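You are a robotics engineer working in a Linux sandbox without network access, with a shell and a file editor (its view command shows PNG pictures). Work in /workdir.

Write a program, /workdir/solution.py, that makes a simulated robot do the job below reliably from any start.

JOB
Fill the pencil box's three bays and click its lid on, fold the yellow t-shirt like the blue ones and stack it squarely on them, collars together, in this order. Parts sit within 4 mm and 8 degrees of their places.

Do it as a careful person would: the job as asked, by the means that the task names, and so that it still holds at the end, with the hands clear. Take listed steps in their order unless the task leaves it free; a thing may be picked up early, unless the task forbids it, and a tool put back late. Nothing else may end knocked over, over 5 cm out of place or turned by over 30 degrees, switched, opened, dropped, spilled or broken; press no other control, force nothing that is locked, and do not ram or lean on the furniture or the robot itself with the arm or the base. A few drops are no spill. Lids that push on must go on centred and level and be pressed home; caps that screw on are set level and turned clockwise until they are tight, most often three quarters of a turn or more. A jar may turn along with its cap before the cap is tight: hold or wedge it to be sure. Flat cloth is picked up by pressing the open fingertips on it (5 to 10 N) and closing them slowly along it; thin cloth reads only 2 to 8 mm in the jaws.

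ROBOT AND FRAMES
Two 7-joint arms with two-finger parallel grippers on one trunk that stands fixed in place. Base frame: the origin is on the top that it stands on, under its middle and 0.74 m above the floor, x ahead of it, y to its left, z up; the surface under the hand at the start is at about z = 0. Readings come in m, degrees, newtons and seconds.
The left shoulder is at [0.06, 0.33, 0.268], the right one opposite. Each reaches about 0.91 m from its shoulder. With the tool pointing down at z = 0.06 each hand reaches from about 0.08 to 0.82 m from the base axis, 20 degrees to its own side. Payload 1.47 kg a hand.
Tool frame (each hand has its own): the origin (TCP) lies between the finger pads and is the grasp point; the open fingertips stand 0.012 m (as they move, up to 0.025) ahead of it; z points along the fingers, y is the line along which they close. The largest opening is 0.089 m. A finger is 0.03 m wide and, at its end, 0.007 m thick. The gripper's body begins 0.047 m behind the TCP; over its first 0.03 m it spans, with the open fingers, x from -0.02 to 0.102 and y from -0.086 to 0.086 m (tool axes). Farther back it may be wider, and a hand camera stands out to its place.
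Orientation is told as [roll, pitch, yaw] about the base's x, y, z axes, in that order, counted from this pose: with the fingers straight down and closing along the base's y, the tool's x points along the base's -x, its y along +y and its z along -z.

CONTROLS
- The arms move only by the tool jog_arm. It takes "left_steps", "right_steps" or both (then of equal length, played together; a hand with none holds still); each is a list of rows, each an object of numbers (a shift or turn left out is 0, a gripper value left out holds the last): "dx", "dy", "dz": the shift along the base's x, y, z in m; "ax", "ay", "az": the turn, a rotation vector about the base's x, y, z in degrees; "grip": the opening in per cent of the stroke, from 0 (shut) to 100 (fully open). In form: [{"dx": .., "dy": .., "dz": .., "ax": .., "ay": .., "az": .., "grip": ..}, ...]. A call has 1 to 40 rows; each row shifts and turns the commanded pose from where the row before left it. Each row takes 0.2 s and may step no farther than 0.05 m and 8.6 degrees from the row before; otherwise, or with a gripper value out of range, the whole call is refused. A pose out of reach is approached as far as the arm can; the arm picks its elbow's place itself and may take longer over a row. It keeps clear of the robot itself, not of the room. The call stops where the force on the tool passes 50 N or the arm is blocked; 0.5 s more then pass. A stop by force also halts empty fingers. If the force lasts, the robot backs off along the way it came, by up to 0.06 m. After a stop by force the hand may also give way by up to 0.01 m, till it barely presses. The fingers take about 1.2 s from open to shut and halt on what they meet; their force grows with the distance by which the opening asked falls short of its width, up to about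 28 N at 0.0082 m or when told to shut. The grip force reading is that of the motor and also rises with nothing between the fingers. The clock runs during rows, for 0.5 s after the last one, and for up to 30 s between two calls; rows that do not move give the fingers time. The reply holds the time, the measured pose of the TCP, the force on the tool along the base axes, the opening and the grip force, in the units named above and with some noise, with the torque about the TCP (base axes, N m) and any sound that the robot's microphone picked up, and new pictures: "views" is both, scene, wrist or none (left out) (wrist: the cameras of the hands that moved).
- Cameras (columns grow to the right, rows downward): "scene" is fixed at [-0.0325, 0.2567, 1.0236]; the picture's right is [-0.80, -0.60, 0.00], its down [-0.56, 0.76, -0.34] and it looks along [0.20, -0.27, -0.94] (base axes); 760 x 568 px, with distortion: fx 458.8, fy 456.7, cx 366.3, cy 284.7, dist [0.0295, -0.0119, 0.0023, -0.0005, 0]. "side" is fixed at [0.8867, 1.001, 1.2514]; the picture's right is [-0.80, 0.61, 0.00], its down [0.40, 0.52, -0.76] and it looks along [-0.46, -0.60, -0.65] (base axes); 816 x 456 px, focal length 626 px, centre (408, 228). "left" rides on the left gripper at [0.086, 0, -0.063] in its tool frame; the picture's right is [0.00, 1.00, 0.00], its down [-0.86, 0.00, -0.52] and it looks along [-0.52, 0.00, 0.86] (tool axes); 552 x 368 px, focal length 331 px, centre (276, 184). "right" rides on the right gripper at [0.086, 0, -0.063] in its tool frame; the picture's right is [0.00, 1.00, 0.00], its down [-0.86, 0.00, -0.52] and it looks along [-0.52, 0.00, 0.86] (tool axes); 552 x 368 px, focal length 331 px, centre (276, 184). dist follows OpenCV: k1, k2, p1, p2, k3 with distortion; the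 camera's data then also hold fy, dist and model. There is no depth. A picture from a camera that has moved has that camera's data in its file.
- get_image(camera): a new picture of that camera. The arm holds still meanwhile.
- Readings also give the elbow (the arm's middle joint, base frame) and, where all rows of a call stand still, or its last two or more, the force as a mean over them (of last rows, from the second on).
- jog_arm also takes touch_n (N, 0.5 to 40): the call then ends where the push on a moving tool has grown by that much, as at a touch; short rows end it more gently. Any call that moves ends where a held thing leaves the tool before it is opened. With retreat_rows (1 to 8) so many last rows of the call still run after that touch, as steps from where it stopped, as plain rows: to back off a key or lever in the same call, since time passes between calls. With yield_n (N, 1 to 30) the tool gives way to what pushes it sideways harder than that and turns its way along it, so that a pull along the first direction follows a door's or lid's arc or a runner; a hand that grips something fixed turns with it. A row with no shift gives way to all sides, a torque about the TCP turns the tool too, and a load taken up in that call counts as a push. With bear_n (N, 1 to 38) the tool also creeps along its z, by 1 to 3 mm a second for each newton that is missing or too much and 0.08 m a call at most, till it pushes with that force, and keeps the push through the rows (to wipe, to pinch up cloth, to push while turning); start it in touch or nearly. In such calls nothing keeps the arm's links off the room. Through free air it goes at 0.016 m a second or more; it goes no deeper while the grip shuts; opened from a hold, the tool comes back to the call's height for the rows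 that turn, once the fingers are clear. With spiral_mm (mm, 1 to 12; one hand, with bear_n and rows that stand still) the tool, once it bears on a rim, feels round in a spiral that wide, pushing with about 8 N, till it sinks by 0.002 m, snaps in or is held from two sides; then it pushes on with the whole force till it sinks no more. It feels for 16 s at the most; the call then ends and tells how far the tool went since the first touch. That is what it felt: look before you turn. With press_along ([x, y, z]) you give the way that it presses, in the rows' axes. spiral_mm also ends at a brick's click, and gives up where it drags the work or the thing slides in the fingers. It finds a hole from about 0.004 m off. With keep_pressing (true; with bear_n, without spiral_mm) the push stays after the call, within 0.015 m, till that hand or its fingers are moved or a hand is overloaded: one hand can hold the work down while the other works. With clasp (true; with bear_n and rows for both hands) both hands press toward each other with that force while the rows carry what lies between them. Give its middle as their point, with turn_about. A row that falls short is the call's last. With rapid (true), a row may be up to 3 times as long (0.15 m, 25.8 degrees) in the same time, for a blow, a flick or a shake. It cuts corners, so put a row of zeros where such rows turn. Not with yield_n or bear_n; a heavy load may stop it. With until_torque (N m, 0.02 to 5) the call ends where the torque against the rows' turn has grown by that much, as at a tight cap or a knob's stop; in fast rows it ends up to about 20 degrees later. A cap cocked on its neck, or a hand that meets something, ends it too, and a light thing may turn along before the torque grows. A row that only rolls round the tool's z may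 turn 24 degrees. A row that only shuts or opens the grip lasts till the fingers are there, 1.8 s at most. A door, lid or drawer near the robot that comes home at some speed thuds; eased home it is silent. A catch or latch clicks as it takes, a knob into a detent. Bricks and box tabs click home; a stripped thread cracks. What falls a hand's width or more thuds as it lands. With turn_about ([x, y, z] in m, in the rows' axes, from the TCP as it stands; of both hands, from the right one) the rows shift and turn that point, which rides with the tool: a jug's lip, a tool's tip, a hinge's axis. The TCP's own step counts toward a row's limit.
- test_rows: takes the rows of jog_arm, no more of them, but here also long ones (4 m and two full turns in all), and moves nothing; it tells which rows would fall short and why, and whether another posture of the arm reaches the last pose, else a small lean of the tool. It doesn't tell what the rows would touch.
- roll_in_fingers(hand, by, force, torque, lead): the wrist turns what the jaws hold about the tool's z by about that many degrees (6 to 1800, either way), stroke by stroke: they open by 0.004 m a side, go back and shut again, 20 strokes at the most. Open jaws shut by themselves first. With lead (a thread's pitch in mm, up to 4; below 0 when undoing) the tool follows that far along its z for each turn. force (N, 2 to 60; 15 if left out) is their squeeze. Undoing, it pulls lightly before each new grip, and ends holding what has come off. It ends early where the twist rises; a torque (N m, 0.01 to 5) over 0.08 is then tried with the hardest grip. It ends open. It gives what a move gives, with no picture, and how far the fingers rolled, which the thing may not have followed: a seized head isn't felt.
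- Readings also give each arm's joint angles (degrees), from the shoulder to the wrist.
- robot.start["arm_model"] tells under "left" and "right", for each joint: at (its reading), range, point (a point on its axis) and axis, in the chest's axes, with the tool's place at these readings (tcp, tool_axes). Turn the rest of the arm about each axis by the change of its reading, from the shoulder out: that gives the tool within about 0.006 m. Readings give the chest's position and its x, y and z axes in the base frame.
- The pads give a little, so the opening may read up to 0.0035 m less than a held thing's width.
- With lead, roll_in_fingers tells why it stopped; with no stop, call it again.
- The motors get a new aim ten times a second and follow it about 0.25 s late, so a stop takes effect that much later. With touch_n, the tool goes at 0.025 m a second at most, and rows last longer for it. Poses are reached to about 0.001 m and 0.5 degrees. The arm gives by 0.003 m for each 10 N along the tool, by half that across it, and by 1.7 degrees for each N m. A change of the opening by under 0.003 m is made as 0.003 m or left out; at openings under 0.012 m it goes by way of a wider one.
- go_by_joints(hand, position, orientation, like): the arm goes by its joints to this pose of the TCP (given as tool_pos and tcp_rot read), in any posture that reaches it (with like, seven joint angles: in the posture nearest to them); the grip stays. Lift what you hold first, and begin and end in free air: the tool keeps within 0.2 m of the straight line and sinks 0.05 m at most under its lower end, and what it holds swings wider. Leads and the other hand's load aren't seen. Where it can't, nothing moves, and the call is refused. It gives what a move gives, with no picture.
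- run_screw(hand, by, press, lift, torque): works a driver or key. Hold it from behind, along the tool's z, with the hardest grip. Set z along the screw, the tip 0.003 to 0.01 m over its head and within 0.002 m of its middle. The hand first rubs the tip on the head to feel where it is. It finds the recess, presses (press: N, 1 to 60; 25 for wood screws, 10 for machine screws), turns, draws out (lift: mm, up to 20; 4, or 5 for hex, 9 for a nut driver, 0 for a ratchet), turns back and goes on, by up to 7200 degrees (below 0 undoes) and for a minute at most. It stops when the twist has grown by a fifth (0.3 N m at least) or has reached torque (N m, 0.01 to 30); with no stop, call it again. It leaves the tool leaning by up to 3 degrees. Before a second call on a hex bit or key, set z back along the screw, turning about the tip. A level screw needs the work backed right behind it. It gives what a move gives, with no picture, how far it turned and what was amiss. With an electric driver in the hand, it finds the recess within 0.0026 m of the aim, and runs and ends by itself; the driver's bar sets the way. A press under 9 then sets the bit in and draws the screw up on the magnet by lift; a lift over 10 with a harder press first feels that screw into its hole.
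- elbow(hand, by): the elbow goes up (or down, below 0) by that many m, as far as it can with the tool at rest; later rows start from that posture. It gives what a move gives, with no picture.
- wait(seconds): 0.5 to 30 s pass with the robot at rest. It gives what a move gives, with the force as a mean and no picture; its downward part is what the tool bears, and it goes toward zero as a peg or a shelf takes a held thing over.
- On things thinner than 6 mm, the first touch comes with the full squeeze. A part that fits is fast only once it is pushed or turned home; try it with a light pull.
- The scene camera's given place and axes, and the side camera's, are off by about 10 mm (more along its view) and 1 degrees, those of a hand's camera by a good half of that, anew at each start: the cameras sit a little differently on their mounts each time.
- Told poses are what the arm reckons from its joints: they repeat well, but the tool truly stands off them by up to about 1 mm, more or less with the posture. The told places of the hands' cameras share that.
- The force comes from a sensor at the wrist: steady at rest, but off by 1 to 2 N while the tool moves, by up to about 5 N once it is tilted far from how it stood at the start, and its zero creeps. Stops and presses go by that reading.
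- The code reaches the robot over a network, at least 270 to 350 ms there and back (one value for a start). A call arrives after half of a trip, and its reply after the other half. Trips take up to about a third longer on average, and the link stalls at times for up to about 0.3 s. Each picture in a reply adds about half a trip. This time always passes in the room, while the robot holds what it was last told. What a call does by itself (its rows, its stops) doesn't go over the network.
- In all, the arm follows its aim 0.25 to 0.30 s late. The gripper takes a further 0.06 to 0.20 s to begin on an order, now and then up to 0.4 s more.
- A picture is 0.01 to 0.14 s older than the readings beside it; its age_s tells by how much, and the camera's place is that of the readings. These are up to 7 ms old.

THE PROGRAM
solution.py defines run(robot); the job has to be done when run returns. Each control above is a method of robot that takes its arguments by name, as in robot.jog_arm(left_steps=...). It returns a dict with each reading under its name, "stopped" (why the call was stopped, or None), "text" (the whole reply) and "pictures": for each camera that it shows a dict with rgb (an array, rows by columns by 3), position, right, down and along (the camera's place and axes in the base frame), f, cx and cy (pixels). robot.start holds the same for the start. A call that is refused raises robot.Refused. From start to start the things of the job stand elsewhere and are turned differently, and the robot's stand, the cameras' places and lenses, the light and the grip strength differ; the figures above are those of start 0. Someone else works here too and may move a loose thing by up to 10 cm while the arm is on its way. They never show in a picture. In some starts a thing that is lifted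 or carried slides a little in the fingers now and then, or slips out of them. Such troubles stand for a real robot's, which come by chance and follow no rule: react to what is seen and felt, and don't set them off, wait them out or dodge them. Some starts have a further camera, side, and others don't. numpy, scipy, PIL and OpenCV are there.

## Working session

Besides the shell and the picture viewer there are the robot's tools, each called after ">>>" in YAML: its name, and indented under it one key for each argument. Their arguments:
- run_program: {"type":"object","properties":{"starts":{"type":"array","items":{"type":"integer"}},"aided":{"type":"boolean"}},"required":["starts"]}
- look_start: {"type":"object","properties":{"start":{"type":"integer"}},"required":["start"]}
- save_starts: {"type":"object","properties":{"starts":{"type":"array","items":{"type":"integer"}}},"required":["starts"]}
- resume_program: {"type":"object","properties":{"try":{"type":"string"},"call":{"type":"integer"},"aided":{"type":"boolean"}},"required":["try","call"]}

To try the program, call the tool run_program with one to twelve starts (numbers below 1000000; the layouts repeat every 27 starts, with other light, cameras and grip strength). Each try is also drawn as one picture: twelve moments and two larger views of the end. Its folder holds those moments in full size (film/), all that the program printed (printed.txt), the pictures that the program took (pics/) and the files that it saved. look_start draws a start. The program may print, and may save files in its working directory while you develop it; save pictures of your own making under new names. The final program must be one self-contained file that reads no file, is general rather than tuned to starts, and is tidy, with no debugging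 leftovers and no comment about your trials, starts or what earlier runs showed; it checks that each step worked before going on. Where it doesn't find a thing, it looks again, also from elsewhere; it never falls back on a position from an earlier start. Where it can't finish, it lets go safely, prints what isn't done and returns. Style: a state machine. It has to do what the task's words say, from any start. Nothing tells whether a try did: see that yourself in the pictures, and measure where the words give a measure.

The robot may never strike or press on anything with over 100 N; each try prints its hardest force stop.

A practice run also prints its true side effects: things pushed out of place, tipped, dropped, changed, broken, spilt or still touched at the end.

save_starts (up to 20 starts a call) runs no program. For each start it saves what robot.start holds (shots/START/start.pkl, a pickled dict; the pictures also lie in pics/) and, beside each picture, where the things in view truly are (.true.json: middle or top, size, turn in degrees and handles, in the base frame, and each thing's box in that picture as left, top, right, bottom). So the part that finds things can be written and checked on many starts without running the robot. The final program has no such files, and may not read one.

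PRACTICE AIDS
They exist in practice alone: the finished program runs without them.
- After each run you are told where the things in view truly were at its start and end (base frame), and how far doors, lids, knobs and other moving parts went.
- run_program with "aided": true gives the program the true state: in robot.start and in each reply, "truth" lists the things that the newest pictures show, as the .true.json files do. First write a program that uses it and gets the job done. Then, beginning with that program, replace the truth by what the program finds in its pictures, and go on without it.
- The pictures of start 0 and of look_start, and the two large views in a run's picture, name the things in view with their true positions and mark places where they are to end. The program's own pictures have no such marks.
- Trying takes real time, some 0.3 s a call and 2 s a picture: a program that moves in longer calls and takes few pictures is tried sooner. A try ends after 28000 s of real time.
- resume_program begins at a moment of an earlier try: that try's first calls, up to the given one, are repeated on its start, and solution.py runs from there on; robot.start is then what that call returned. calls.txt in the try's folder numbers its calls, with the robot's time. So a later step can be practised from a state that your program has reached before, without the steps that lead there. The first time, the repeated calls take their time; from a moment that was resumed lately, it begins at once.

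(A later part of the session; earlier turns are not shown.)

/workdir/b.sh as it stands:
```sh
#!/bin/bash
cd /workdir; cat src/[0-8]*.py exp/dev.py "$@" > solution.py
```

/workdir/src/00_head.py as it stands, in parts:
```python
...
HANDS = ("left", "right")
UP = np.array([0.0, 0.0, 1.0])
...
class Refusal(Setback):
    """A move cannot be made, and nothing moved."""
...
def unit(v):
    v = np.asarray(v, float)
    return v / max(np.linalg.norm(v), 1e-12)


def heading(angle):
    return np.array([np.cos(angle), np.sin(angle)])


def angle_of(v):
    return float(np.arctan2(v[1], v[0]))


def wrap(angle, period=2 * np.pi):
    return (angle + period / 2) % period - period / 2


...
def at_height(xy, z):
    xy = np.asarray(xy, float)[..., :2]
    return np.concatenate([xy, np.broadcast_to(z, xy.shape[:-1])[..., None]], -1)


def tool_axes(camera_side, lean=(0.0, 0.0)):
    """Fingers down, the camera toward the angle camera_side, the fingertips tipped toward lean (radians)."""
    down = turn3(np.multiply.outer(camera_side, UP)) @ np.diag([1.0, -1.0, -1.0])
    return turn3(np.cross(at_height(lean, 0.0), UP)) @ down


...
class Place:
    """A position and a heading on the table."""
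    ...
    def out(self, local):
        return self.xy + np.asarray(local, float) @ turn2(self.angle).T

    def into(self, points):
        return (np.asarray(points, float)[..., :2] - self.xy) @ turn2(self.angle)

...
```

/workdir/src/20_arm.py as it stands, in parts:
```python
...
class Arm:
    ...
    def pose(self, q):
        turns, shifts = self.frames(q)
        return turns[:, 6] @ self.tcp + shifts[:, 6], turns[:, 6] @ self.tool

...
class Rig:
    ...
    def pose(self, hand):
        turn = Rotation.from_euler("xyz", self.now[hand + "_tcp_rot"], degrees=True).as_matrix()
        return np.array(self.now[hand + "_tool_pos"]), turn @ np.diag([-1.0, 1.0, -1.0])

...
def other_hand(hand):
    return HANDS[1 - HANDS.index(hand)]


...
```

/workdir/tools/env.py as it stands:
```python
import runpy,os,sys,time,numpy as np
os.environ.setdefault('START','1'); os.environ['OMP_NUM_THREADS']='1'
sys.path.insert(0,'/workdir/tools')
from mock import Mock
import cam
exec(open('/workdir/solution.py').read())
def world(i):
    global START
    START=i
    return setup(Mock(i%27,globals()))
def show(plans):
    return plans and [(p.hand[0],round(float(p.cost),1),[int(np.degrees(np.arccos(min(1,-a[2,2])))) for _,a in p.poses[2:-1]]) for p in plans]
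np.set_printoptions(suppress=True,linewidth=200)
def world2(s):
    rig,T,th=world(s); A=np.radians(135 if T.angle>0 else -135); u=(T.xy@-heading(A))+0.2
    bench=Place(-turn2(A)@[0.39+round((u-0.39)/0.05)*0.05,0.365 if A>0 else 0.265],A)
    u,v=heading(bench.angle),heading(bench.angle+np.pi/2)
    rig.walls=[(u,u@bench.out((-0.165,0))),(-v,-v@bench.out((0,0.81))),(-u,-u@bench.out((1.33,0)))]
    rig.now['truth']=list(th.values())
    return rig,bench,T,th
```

View /workdir/view/a.png

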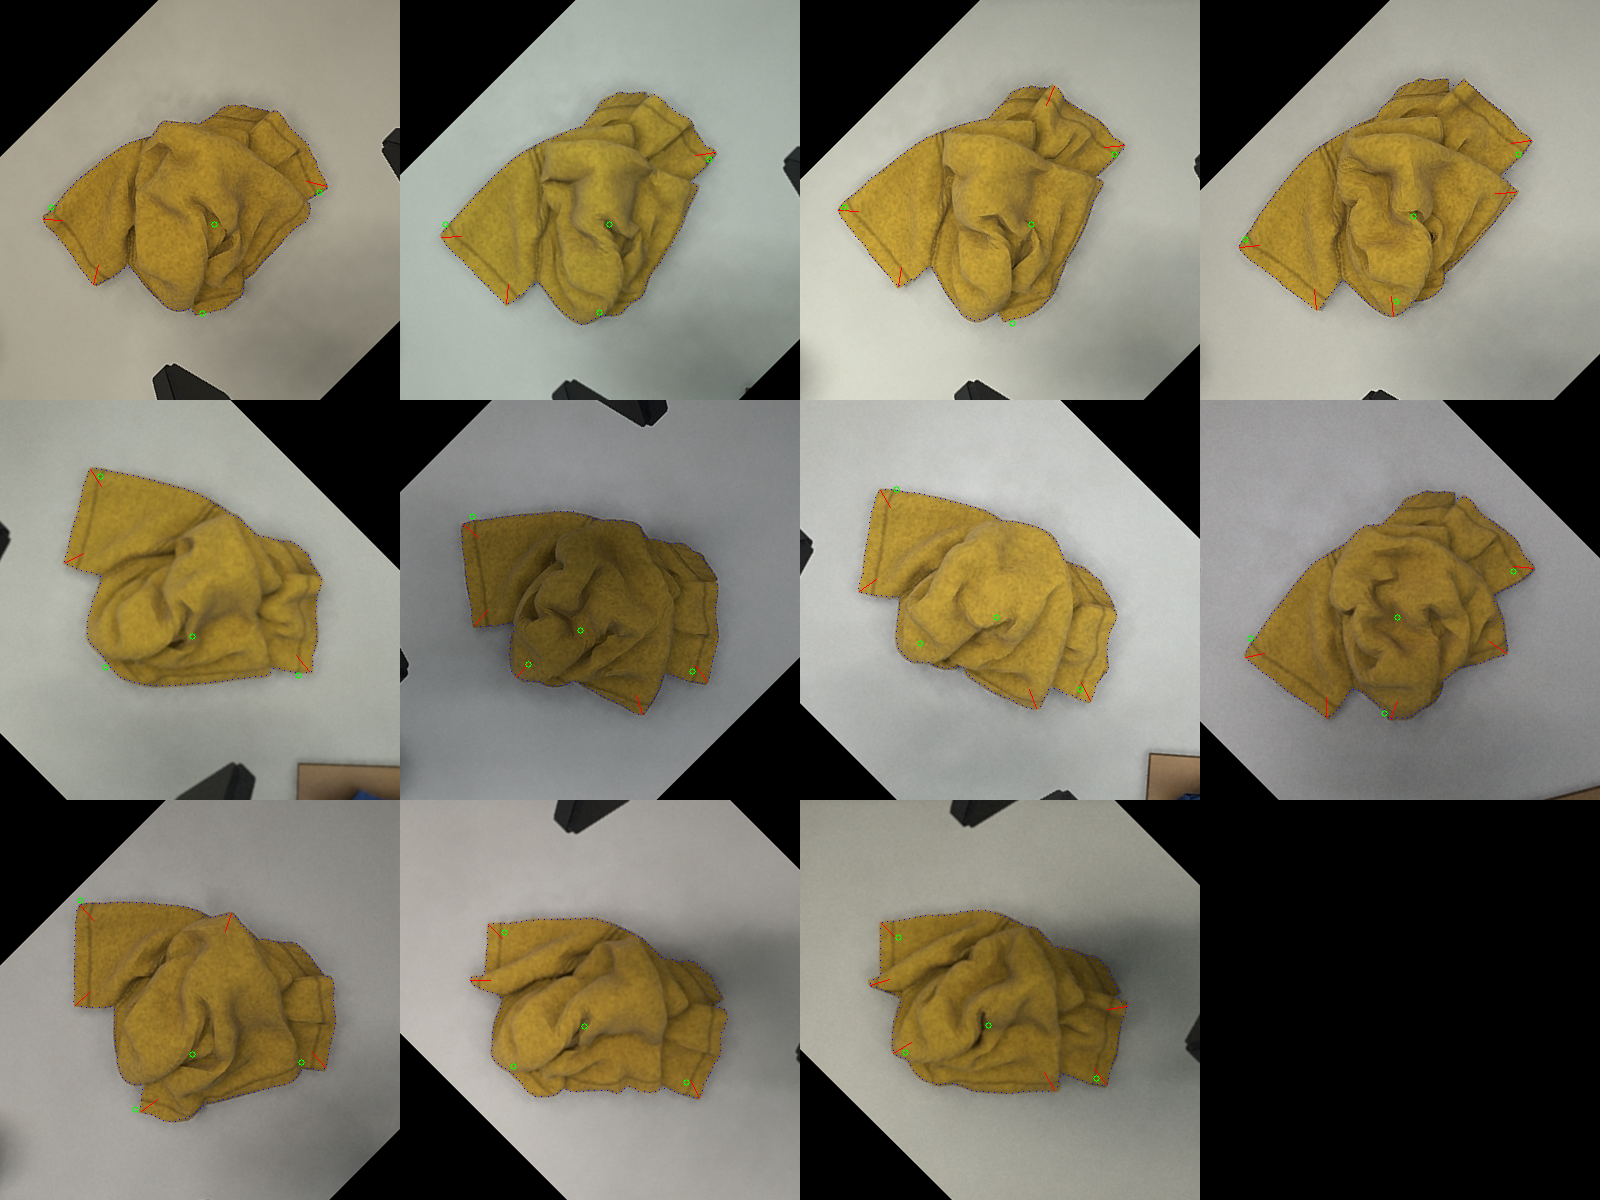

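View /workdir/view/b.png

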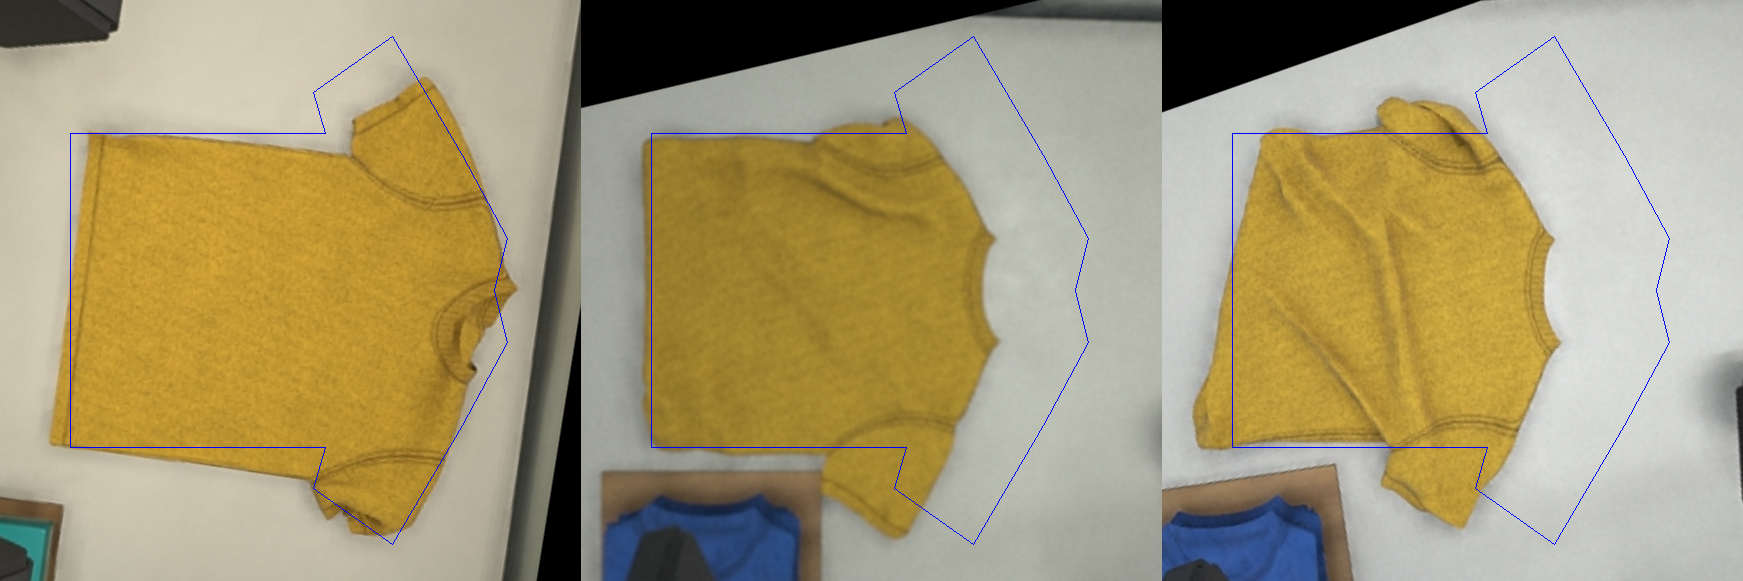

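```bash
cd /workdir && cat > src/25_stroke.py <<'E'


# ---------------------------------------------------------------- ways for a hand that works on cloth

TIP = 0.024  # how far nearly shut fingertips stand ahead of the TCP
UPRIGHT = np.zeros(2)


def tip_pose(point, side, lean):
    """The pose that puts the lowest corner of the fingertips on a point."""
    axes = tool_axes(side, lean)
    corner = -0.013 * np.clip(axes[..., 2, 0] / 0.2, -1, 1)[..., None] * axes[..., 0]
    return point - axes[..., 2] * TIP - corner, axes


def tip_height(pose):
    position, axes = pose
    return position[2] + axes[2, 2] * (TIP + 0.001) - 0.014 * abs(axes[2, 0])


def shifted(offset):
    return lambda pose, tag: ((pose[0] + offset)[None], pose[1][None], np.zeros(1), tag[None])


def withdrawn(pose, tag):
    """A stage that draws the fingers out of the cloth, backward and up."""
    return shifted(UP * 0.045 - pose[1][:, 2] * 0.03)(pose, tag)


def carried(point, turn, wish, shoulder):
    """A stage that takes the fingertips to a point, turned since the pinch, leaning as wished or as reach demands.

    With no wish, both fingertips stay level."""
    outward = angle_of(point - shoulder)
    spread = [heading(outward + a) * np.radians(size) for size, angles in
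              ((0, [0]), (18, np.arange(6) * 1.047), (33, np.arange(8) * 0.785), (47, [0, 0.6, -0.6, 1.3, -1.3]),
               (62, [0, 0.5, -0.5]), (78, [0, 0.35, -0.35])) for a in angles]

    def stage(pose, tag):
        if wish is None:
            leans = np.outer(np.radians([0, 15, -15, 30, -30]), heading(tag[0] + turn))
            cost = (leans ** 2).sum(1)
        else:
            leans = np.array(spread + [wish, tag[1:], (wish + tag[1:]) / 2])
            cost = ((leans - wish) ** 2).sum(1) * 0.6 + ((leans - tag[1:]) ** 2).sum(1) * 0.4
        near = np.linalg.norm(leans - tag[1:], axis=1) < 1.0
        sides = np.full(near.sum(), tag[0])
        return (*tip_pose(point, sides + turn, leans[near]), cost[near], np.column_stack([sides, leans[near]]))
    return stage


class Stroke:
    """Take hold of cloth at a point, with the fingers' flats along the angle ridge, and carry it through waypoints.

    A waypoint is (point, height, turn since the pinch, wished lean). slack is how far the fingers may be turned from
    the ridge; lean is wished all the way, on top of the waypoints' own. The poses of a plan are: over the cloth,
    on it, just lifted, one for each waypoint, and withdrawn."""

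    def __init__(self, point, ridge, waypoints, slack=0.3, lean=UPRIGHT, height=0.0, hover=0.07):
        self.point, self.ridge, self.waypoints = point, ridge, waypoints
        self.slack, self.lean, self.height, self.hover = slack, lean, height, hover

    def plan(self, rig, hand, others=None, **effort):
        turns = np.linspace(-1, 1, 3 + 2 * int(self.slack / 0.45)) if self.slack else [0.0]
        turn, flip, tilt = (g.ravel() for g in np.meshgrid(turns, [0, np.pi], np.radians(np.arange(-48, 49, 12))))
        sides = self.ridge + turn * self.slack + flip
        leans = (heading(sides) * tilt).T
        cost = (0.3 + self.slack) * turn ** 2 + 3.0 * ((leans - self.lean) ** 2).sum(1)
        first = (*tip_pose(at_height(self.point, self.height + self.hover), sides, leans), cost, np.column_stack([sides, leans]))
        stages = [shifted(-UP * self.hover), shifted(UP * 0.012)]
        stages += [carried(at_height(point, height), turn, None if wish is None else wish + self.lean, rig.arms[hand].shoulder)
                   for point, height, turn, wish in self.waypoints]
        return rig.plan(hand, first, stages + [withdrawn], others, **effort)


def plan_strokes(rig, strokes, hands=HANDS):
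    """Plans for one stroke, or for two that are made together; the cheapest way to share them out is taken."""
    for effort in ({"width": 6}, {"width": 24, "wild": 10}):
        alone = {(k, hand): stroke.plan(rig, hand, **effort) for k, stroke in enumerate(strokes) for hand in hands}
        options = []
        for (k, hand), lead in alone.items():
            if lead and len(strokes) == 1:
                options.append([lead])
            elif lead and alone[1 - k, other_hand(hand)]:
                options.append([lead, strokes[1 - k].plan(rig, other_hand(hand), lead.postures, **effort)])
        options = [plans for plans in options if all(plans)]
        if options:
            return min(options, key=lambda plans: sum(plan.cost for plan in plans))
    raise Refusal("the hands cannot reach the shirt as it lies")
E
cat > src/55_folds.py <<'E'


# ---------------------------------------------------------------- the strokes that fold a shirt

PACKET = np.array([0.218, 0.182])  # the size that the shirt is folded to


def spreading(cuff, side, bed):
    """Lift a cuff's corner till the shirt hangs free, then lay the shirt down on the bed, hem first."""
    inward = bed.angle - side * np.pi / 2
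    turn, start = wrap(inward - cuff.angle), cuff.out((0.019, 0))
    track = [(bed.out((x, side * 0.21)), z, turn, UPRIGHT) for x, z in ((0.035, 0.41), (0.08, 0.32), (0.2, 0.16), (0.325, 0.012))]
    return Stroke(start, cuff.angle + np.pi / 2, [((2 * start + track[0][0]) / 3, 0.28, turn / 2, UPRIGHT)] + track, 0.5, hover=0.12)


def arch(frame, start, end, rise, lean, last_height):
    """Waypoints that swing a point of the cloth over a fold line; the fingers come to point back at the fold."""
    start, end = frame.out([start, end])
    half = np.linalg.norm(start - end) / 2
    return [(start + (end - start) * f, 0.012 + (last_height - 0.012) * f + half * rise * h, 0.0, unit(start - end) * lean * f)
            for f, h in ((0.2, 0.65), (0.5, 1.0), (0.8, 0.6), (1.0, 0.0))]


def side_fold(frame, points, line):
    return [Stroke(frame.out((x, y)), frame.angle, arch(frame, (x, y), (x, 2 * line + np.sign(line) * 0.012 - y), 0.75, 0.7, 0.012), 0.8)
            for x, y in points]


def half_fold(frame, points):
    return [Stroke(frame.out((x, y)), frame.angle + np.pi / 2, arch(frame, (x, y), (2 * PACKET[0] + 0.01 - x, y), 0.6, 0.6, 0.02),
                   lean=heading(frame.angle - np.sign(y) * np.pi / 2) * 0.35) for x, y in points]
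E
./b.sh; cat > /tmp/l.py <<'E'
exec(open('/workdir/tools/env.py').read())
def chain(rig,B,F,way):
    H=Place(F.out((0.26,0.0)),F.angle+np.pi/2+way*np.radians(45))
    c3=Place(H.out((-0.148,0)),H.angle-0.3); c2=Place(H.out((0.148,0)),H.angle+np.pi-0.35)
    yield 'S1',[spreading(c3,-1,F),spreading(c2,1,F)]
    yield 'flap',[Stroke(F.out((0.25,y)),F.angle+np.pi/2,arch(F,(0.25,y),(0.405,y),0.7,0.6,0.012),lean=heading(F.angle-np.sign(y)*np.pi/2)*0.35) for y in (0.075,-0.075)]
    for sg in (1,-1): yield 'side',side_fold(F,[(0.018,sg*0.135),(0.318,sg*0.23)],sg*0.091)
    yield 'half',half_fold(F,[(0.395,0.077),(0.395,-0.077)])
s=int(sys.argv[1]); rig,B,T,th=world2(s); m=B.into(np.zeros(2)); way=1 if m[0]<0.6 else -1
for d,v,a in eval(sys.argv[2]):
    F=Place(B.out((m[0]+way*d,v)),B.angle+(np.pi if way>0 else 0)+way*np.radians(a)); print('==',d,v,a)
    for n,st in chain(rig,B,F,way):
        t=time.time()
        try: r=show(plan_strokes(rig,st))
        except Refusal: r=None
        print('  ',n,r,round(time.time()-t,1),flush=True)
E
(python3 /tmp/l.py 1 "[(0.585,0.535,8),(0.56,0.535,8),(0.56,0.51,0),(0.585,0.51,0)]" > /tmp/o1 &  python3 /tmp/l.py 12 "[(0.5,0.535,8),(0.5,0.51,0),(0.5,0.58,20),(0.45,0.62,35)]" > /tmp/o2; wait; cat /tmp/o1 /tmp/o2)
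```

```text
== 0.585 0.535 8
   S1 [('r', 1.8, [0, 17, 62, 46, 17, 8]), ('l', 0.2, [0, 0, 0, 0, 0, 18])] 1.4
   flap [('l', 1.0, [23, 22, 17, 17, 17]), ('r', 0.3, [12, 16, 20, 26, 26])] 1.0
   side [('r', 3.8, [23, 15, 16, 16, 0]), ('l', 0.3, [0, 4, 12, 22, 31])] 0.9
   side [('l', 1.4, [12, 7, 17, 17, 17]), ('r', 2.5, [23, 14, 15, 0, 17])] 1.2
   half [('l', 0.4, [12, 16, 20, 34, 36]), ('r', 2.1, [36, 28, 32, 17, 33])] 0.8
== 0.56 0.535 8
   S1 [('r', 1.8, [0, 17, 61, 46, 17, 8]), ('l', 0.2, [0, 0, 0, 0, 0, 18])] 1.6
   flap [('l', 1.3, [23, 21, 17, 17, 32]), ('r', 0.2, [23, 22, 23, 27, 33])] 1.0
   side [('r', 6.8, [48, 48, 47, 47, 33]), ('l', 5.5, [36, 0, 17, 17, 46])] 0.7
   side [('r', 2.4, [23, 14, 15, 0, 17]), ('l', 1.2, [12, 7, 12, 12, 12])] 1.2
   half [('l', 1.7, [12, 16, 21, 27, 33]), ('r', 1.1, [23, 22, 23, 17, 32])] 0.7
== 0.56 0.51 0
   S1 [('r', 1.9, [0, 18, 61, 46, 17, 17]), ('l', 0.2, [0, 0, 0, 0, 0, 17])] 1.6
   flap [('r', 0.3, [12, 16, 20, 26, 26]), ('l', 1.8, [23, 22, 22, 17, 32])] 1.0
   side [('l', 0.3, [0, 4, 12, 22, 31]), ('r', 3.2, [23, 15, 16, 17, 0])] 4.3
   side [('l', 1.1, [12, 7, 12, 17, 17]), ('r', 3.9, [36, 21, 19, 19, 0])] 1.1
   half [('l', 3.7, [36, 17, 22, 27, 32]), ('r', 1.2, [23, 22, 22, 18, 33])] 2.9
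== 0.585 0.51 0
   S1 [('r', 2.1, [0, 18, 61, 46, 17, 17]), ('l', 0.2, [0, 0, 0, 0, 0, 17])] 1.5
   flap [('l', 1.0, [23, 22, 17, 17, 17]), ('r', 0.5, [12, 16, 20, 26, 26])] 1.0
   side [('r', 3.0, [0, 0, 17, 32, 32]), ('l', 0.5, [0, 4, 12, 17, 17])] 4.1
   side [('r', 3.7, [36, 21, 19, 25, 17]), ('l', 1.5, [12, 7, 7, 7, 7])] 1.1
   half [('r', 1.2, [23, 22, 22, 18, 33]), ('l', 2.8, [12, 16, 21, 34, 36])] 0.7
== 0.5 0.535 8
   S1 [('l', 0.2, [0, 0, 0, 0, 0, 18]), ('r', 0.8, [0, 0, 33, 33, 18, 9])] 1.8
   flap [('r', 0.7, [23, 22, 23, 17, 0]), ('l', 1.0, [12, 16, 20, 32, 32])] 1.1
   side [('l', 0.5, [0, 4, 12, 22, 31]), ('r', 1.7, [11, 9, 14, 32, 36])] 1.3
   side [('r', 0.2, [0, 4, 12, 22, 31]), ('l', 0.2, [0, 4, 12, 22, 31])] 1.4
   half [('l', 0.5, [12, 16, 20, 26, 32]), ('r', 1.7, [36, 28, 32, 30, 17])] 1.0
== 0.5 0.51 0
   S1 [('l', 0.2, [0, 0, 0, 0, 0, 0]), ('r', 0.7, [0, 0, 32, 17, 17, 17])] 1.8
   flap [('r', 0.9, [23, 22, 23, 0, 17]), ('l', 0.9, [12, 16, 20, 32, 32])] 1.1
   side [('l', 0.3, [0, 4, 12, 22, 31]), ('r', 3.4, [36, 18, 18, 25, 32])] 1.4
   side [('l', 0.2, [0, 4, 12, 22, 31]), ('r', 0.2, [0, 4, 12, 22, 31])] 1.4
   half [('l', 0.2, [12, 17, 21, 27, 33]), ('r', 2.5, [36, 28, 28, 28, 28])] 1.1
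== 0.5 0.58 20
   S1 [('l', 0.2, [0, 0, 0, 0, 0, 17]), ('r', 1.9, [0, 0, 46, 32, 16, 16])] 1.8
   flap [('l', 1.0, [12, 16, 20, 17, 17]), ('r', 0.6, [23, 22, 23, 23, 17])] 1.2
   side [('l', 1.1, [23, 14, 15, 23, 31]), ('r', 0.2, [0, 4, 12, 22, 31])] 1.4
   side [('l', 0.2, [0, 4, 12, 22, 31]), ('r', 0.4, [12, 7, 20, 26, 26])] 1.4
   half [('l', 1.5, [12, 16, 20, 32, 36]), ('r', 1.7, [35, 28, 32, 17, 17])] 1.0
== 0.45 0.62 35
   S1 [('l', 0.2, [0, 0, 0, 0, 0, 17]), ('r', 2.5, [0, 0, 46, 32, 16, 8])] 1.7
   flap [('l', 1.0, [12, 16, 16, 0, 17]), ('r', 1.2, [24, 17, 20, 32, 17])] 1.0
   side [('r', 1.1, [23, 14, 15, 23, 31]), ('l', 0.4, [12, 7, 12, 22, 31])] 1.5
   side [('l', 0.2, [0, 4, 12, 22, 31]), ('r', 0.9, [12, 17, 18, 24, 24])] 1.5
   half [('l', 1.0, [12, 12, 18, 25, 32]), ('r', 2.6, [35, 35, 32, 17, 17])] 0.9
```

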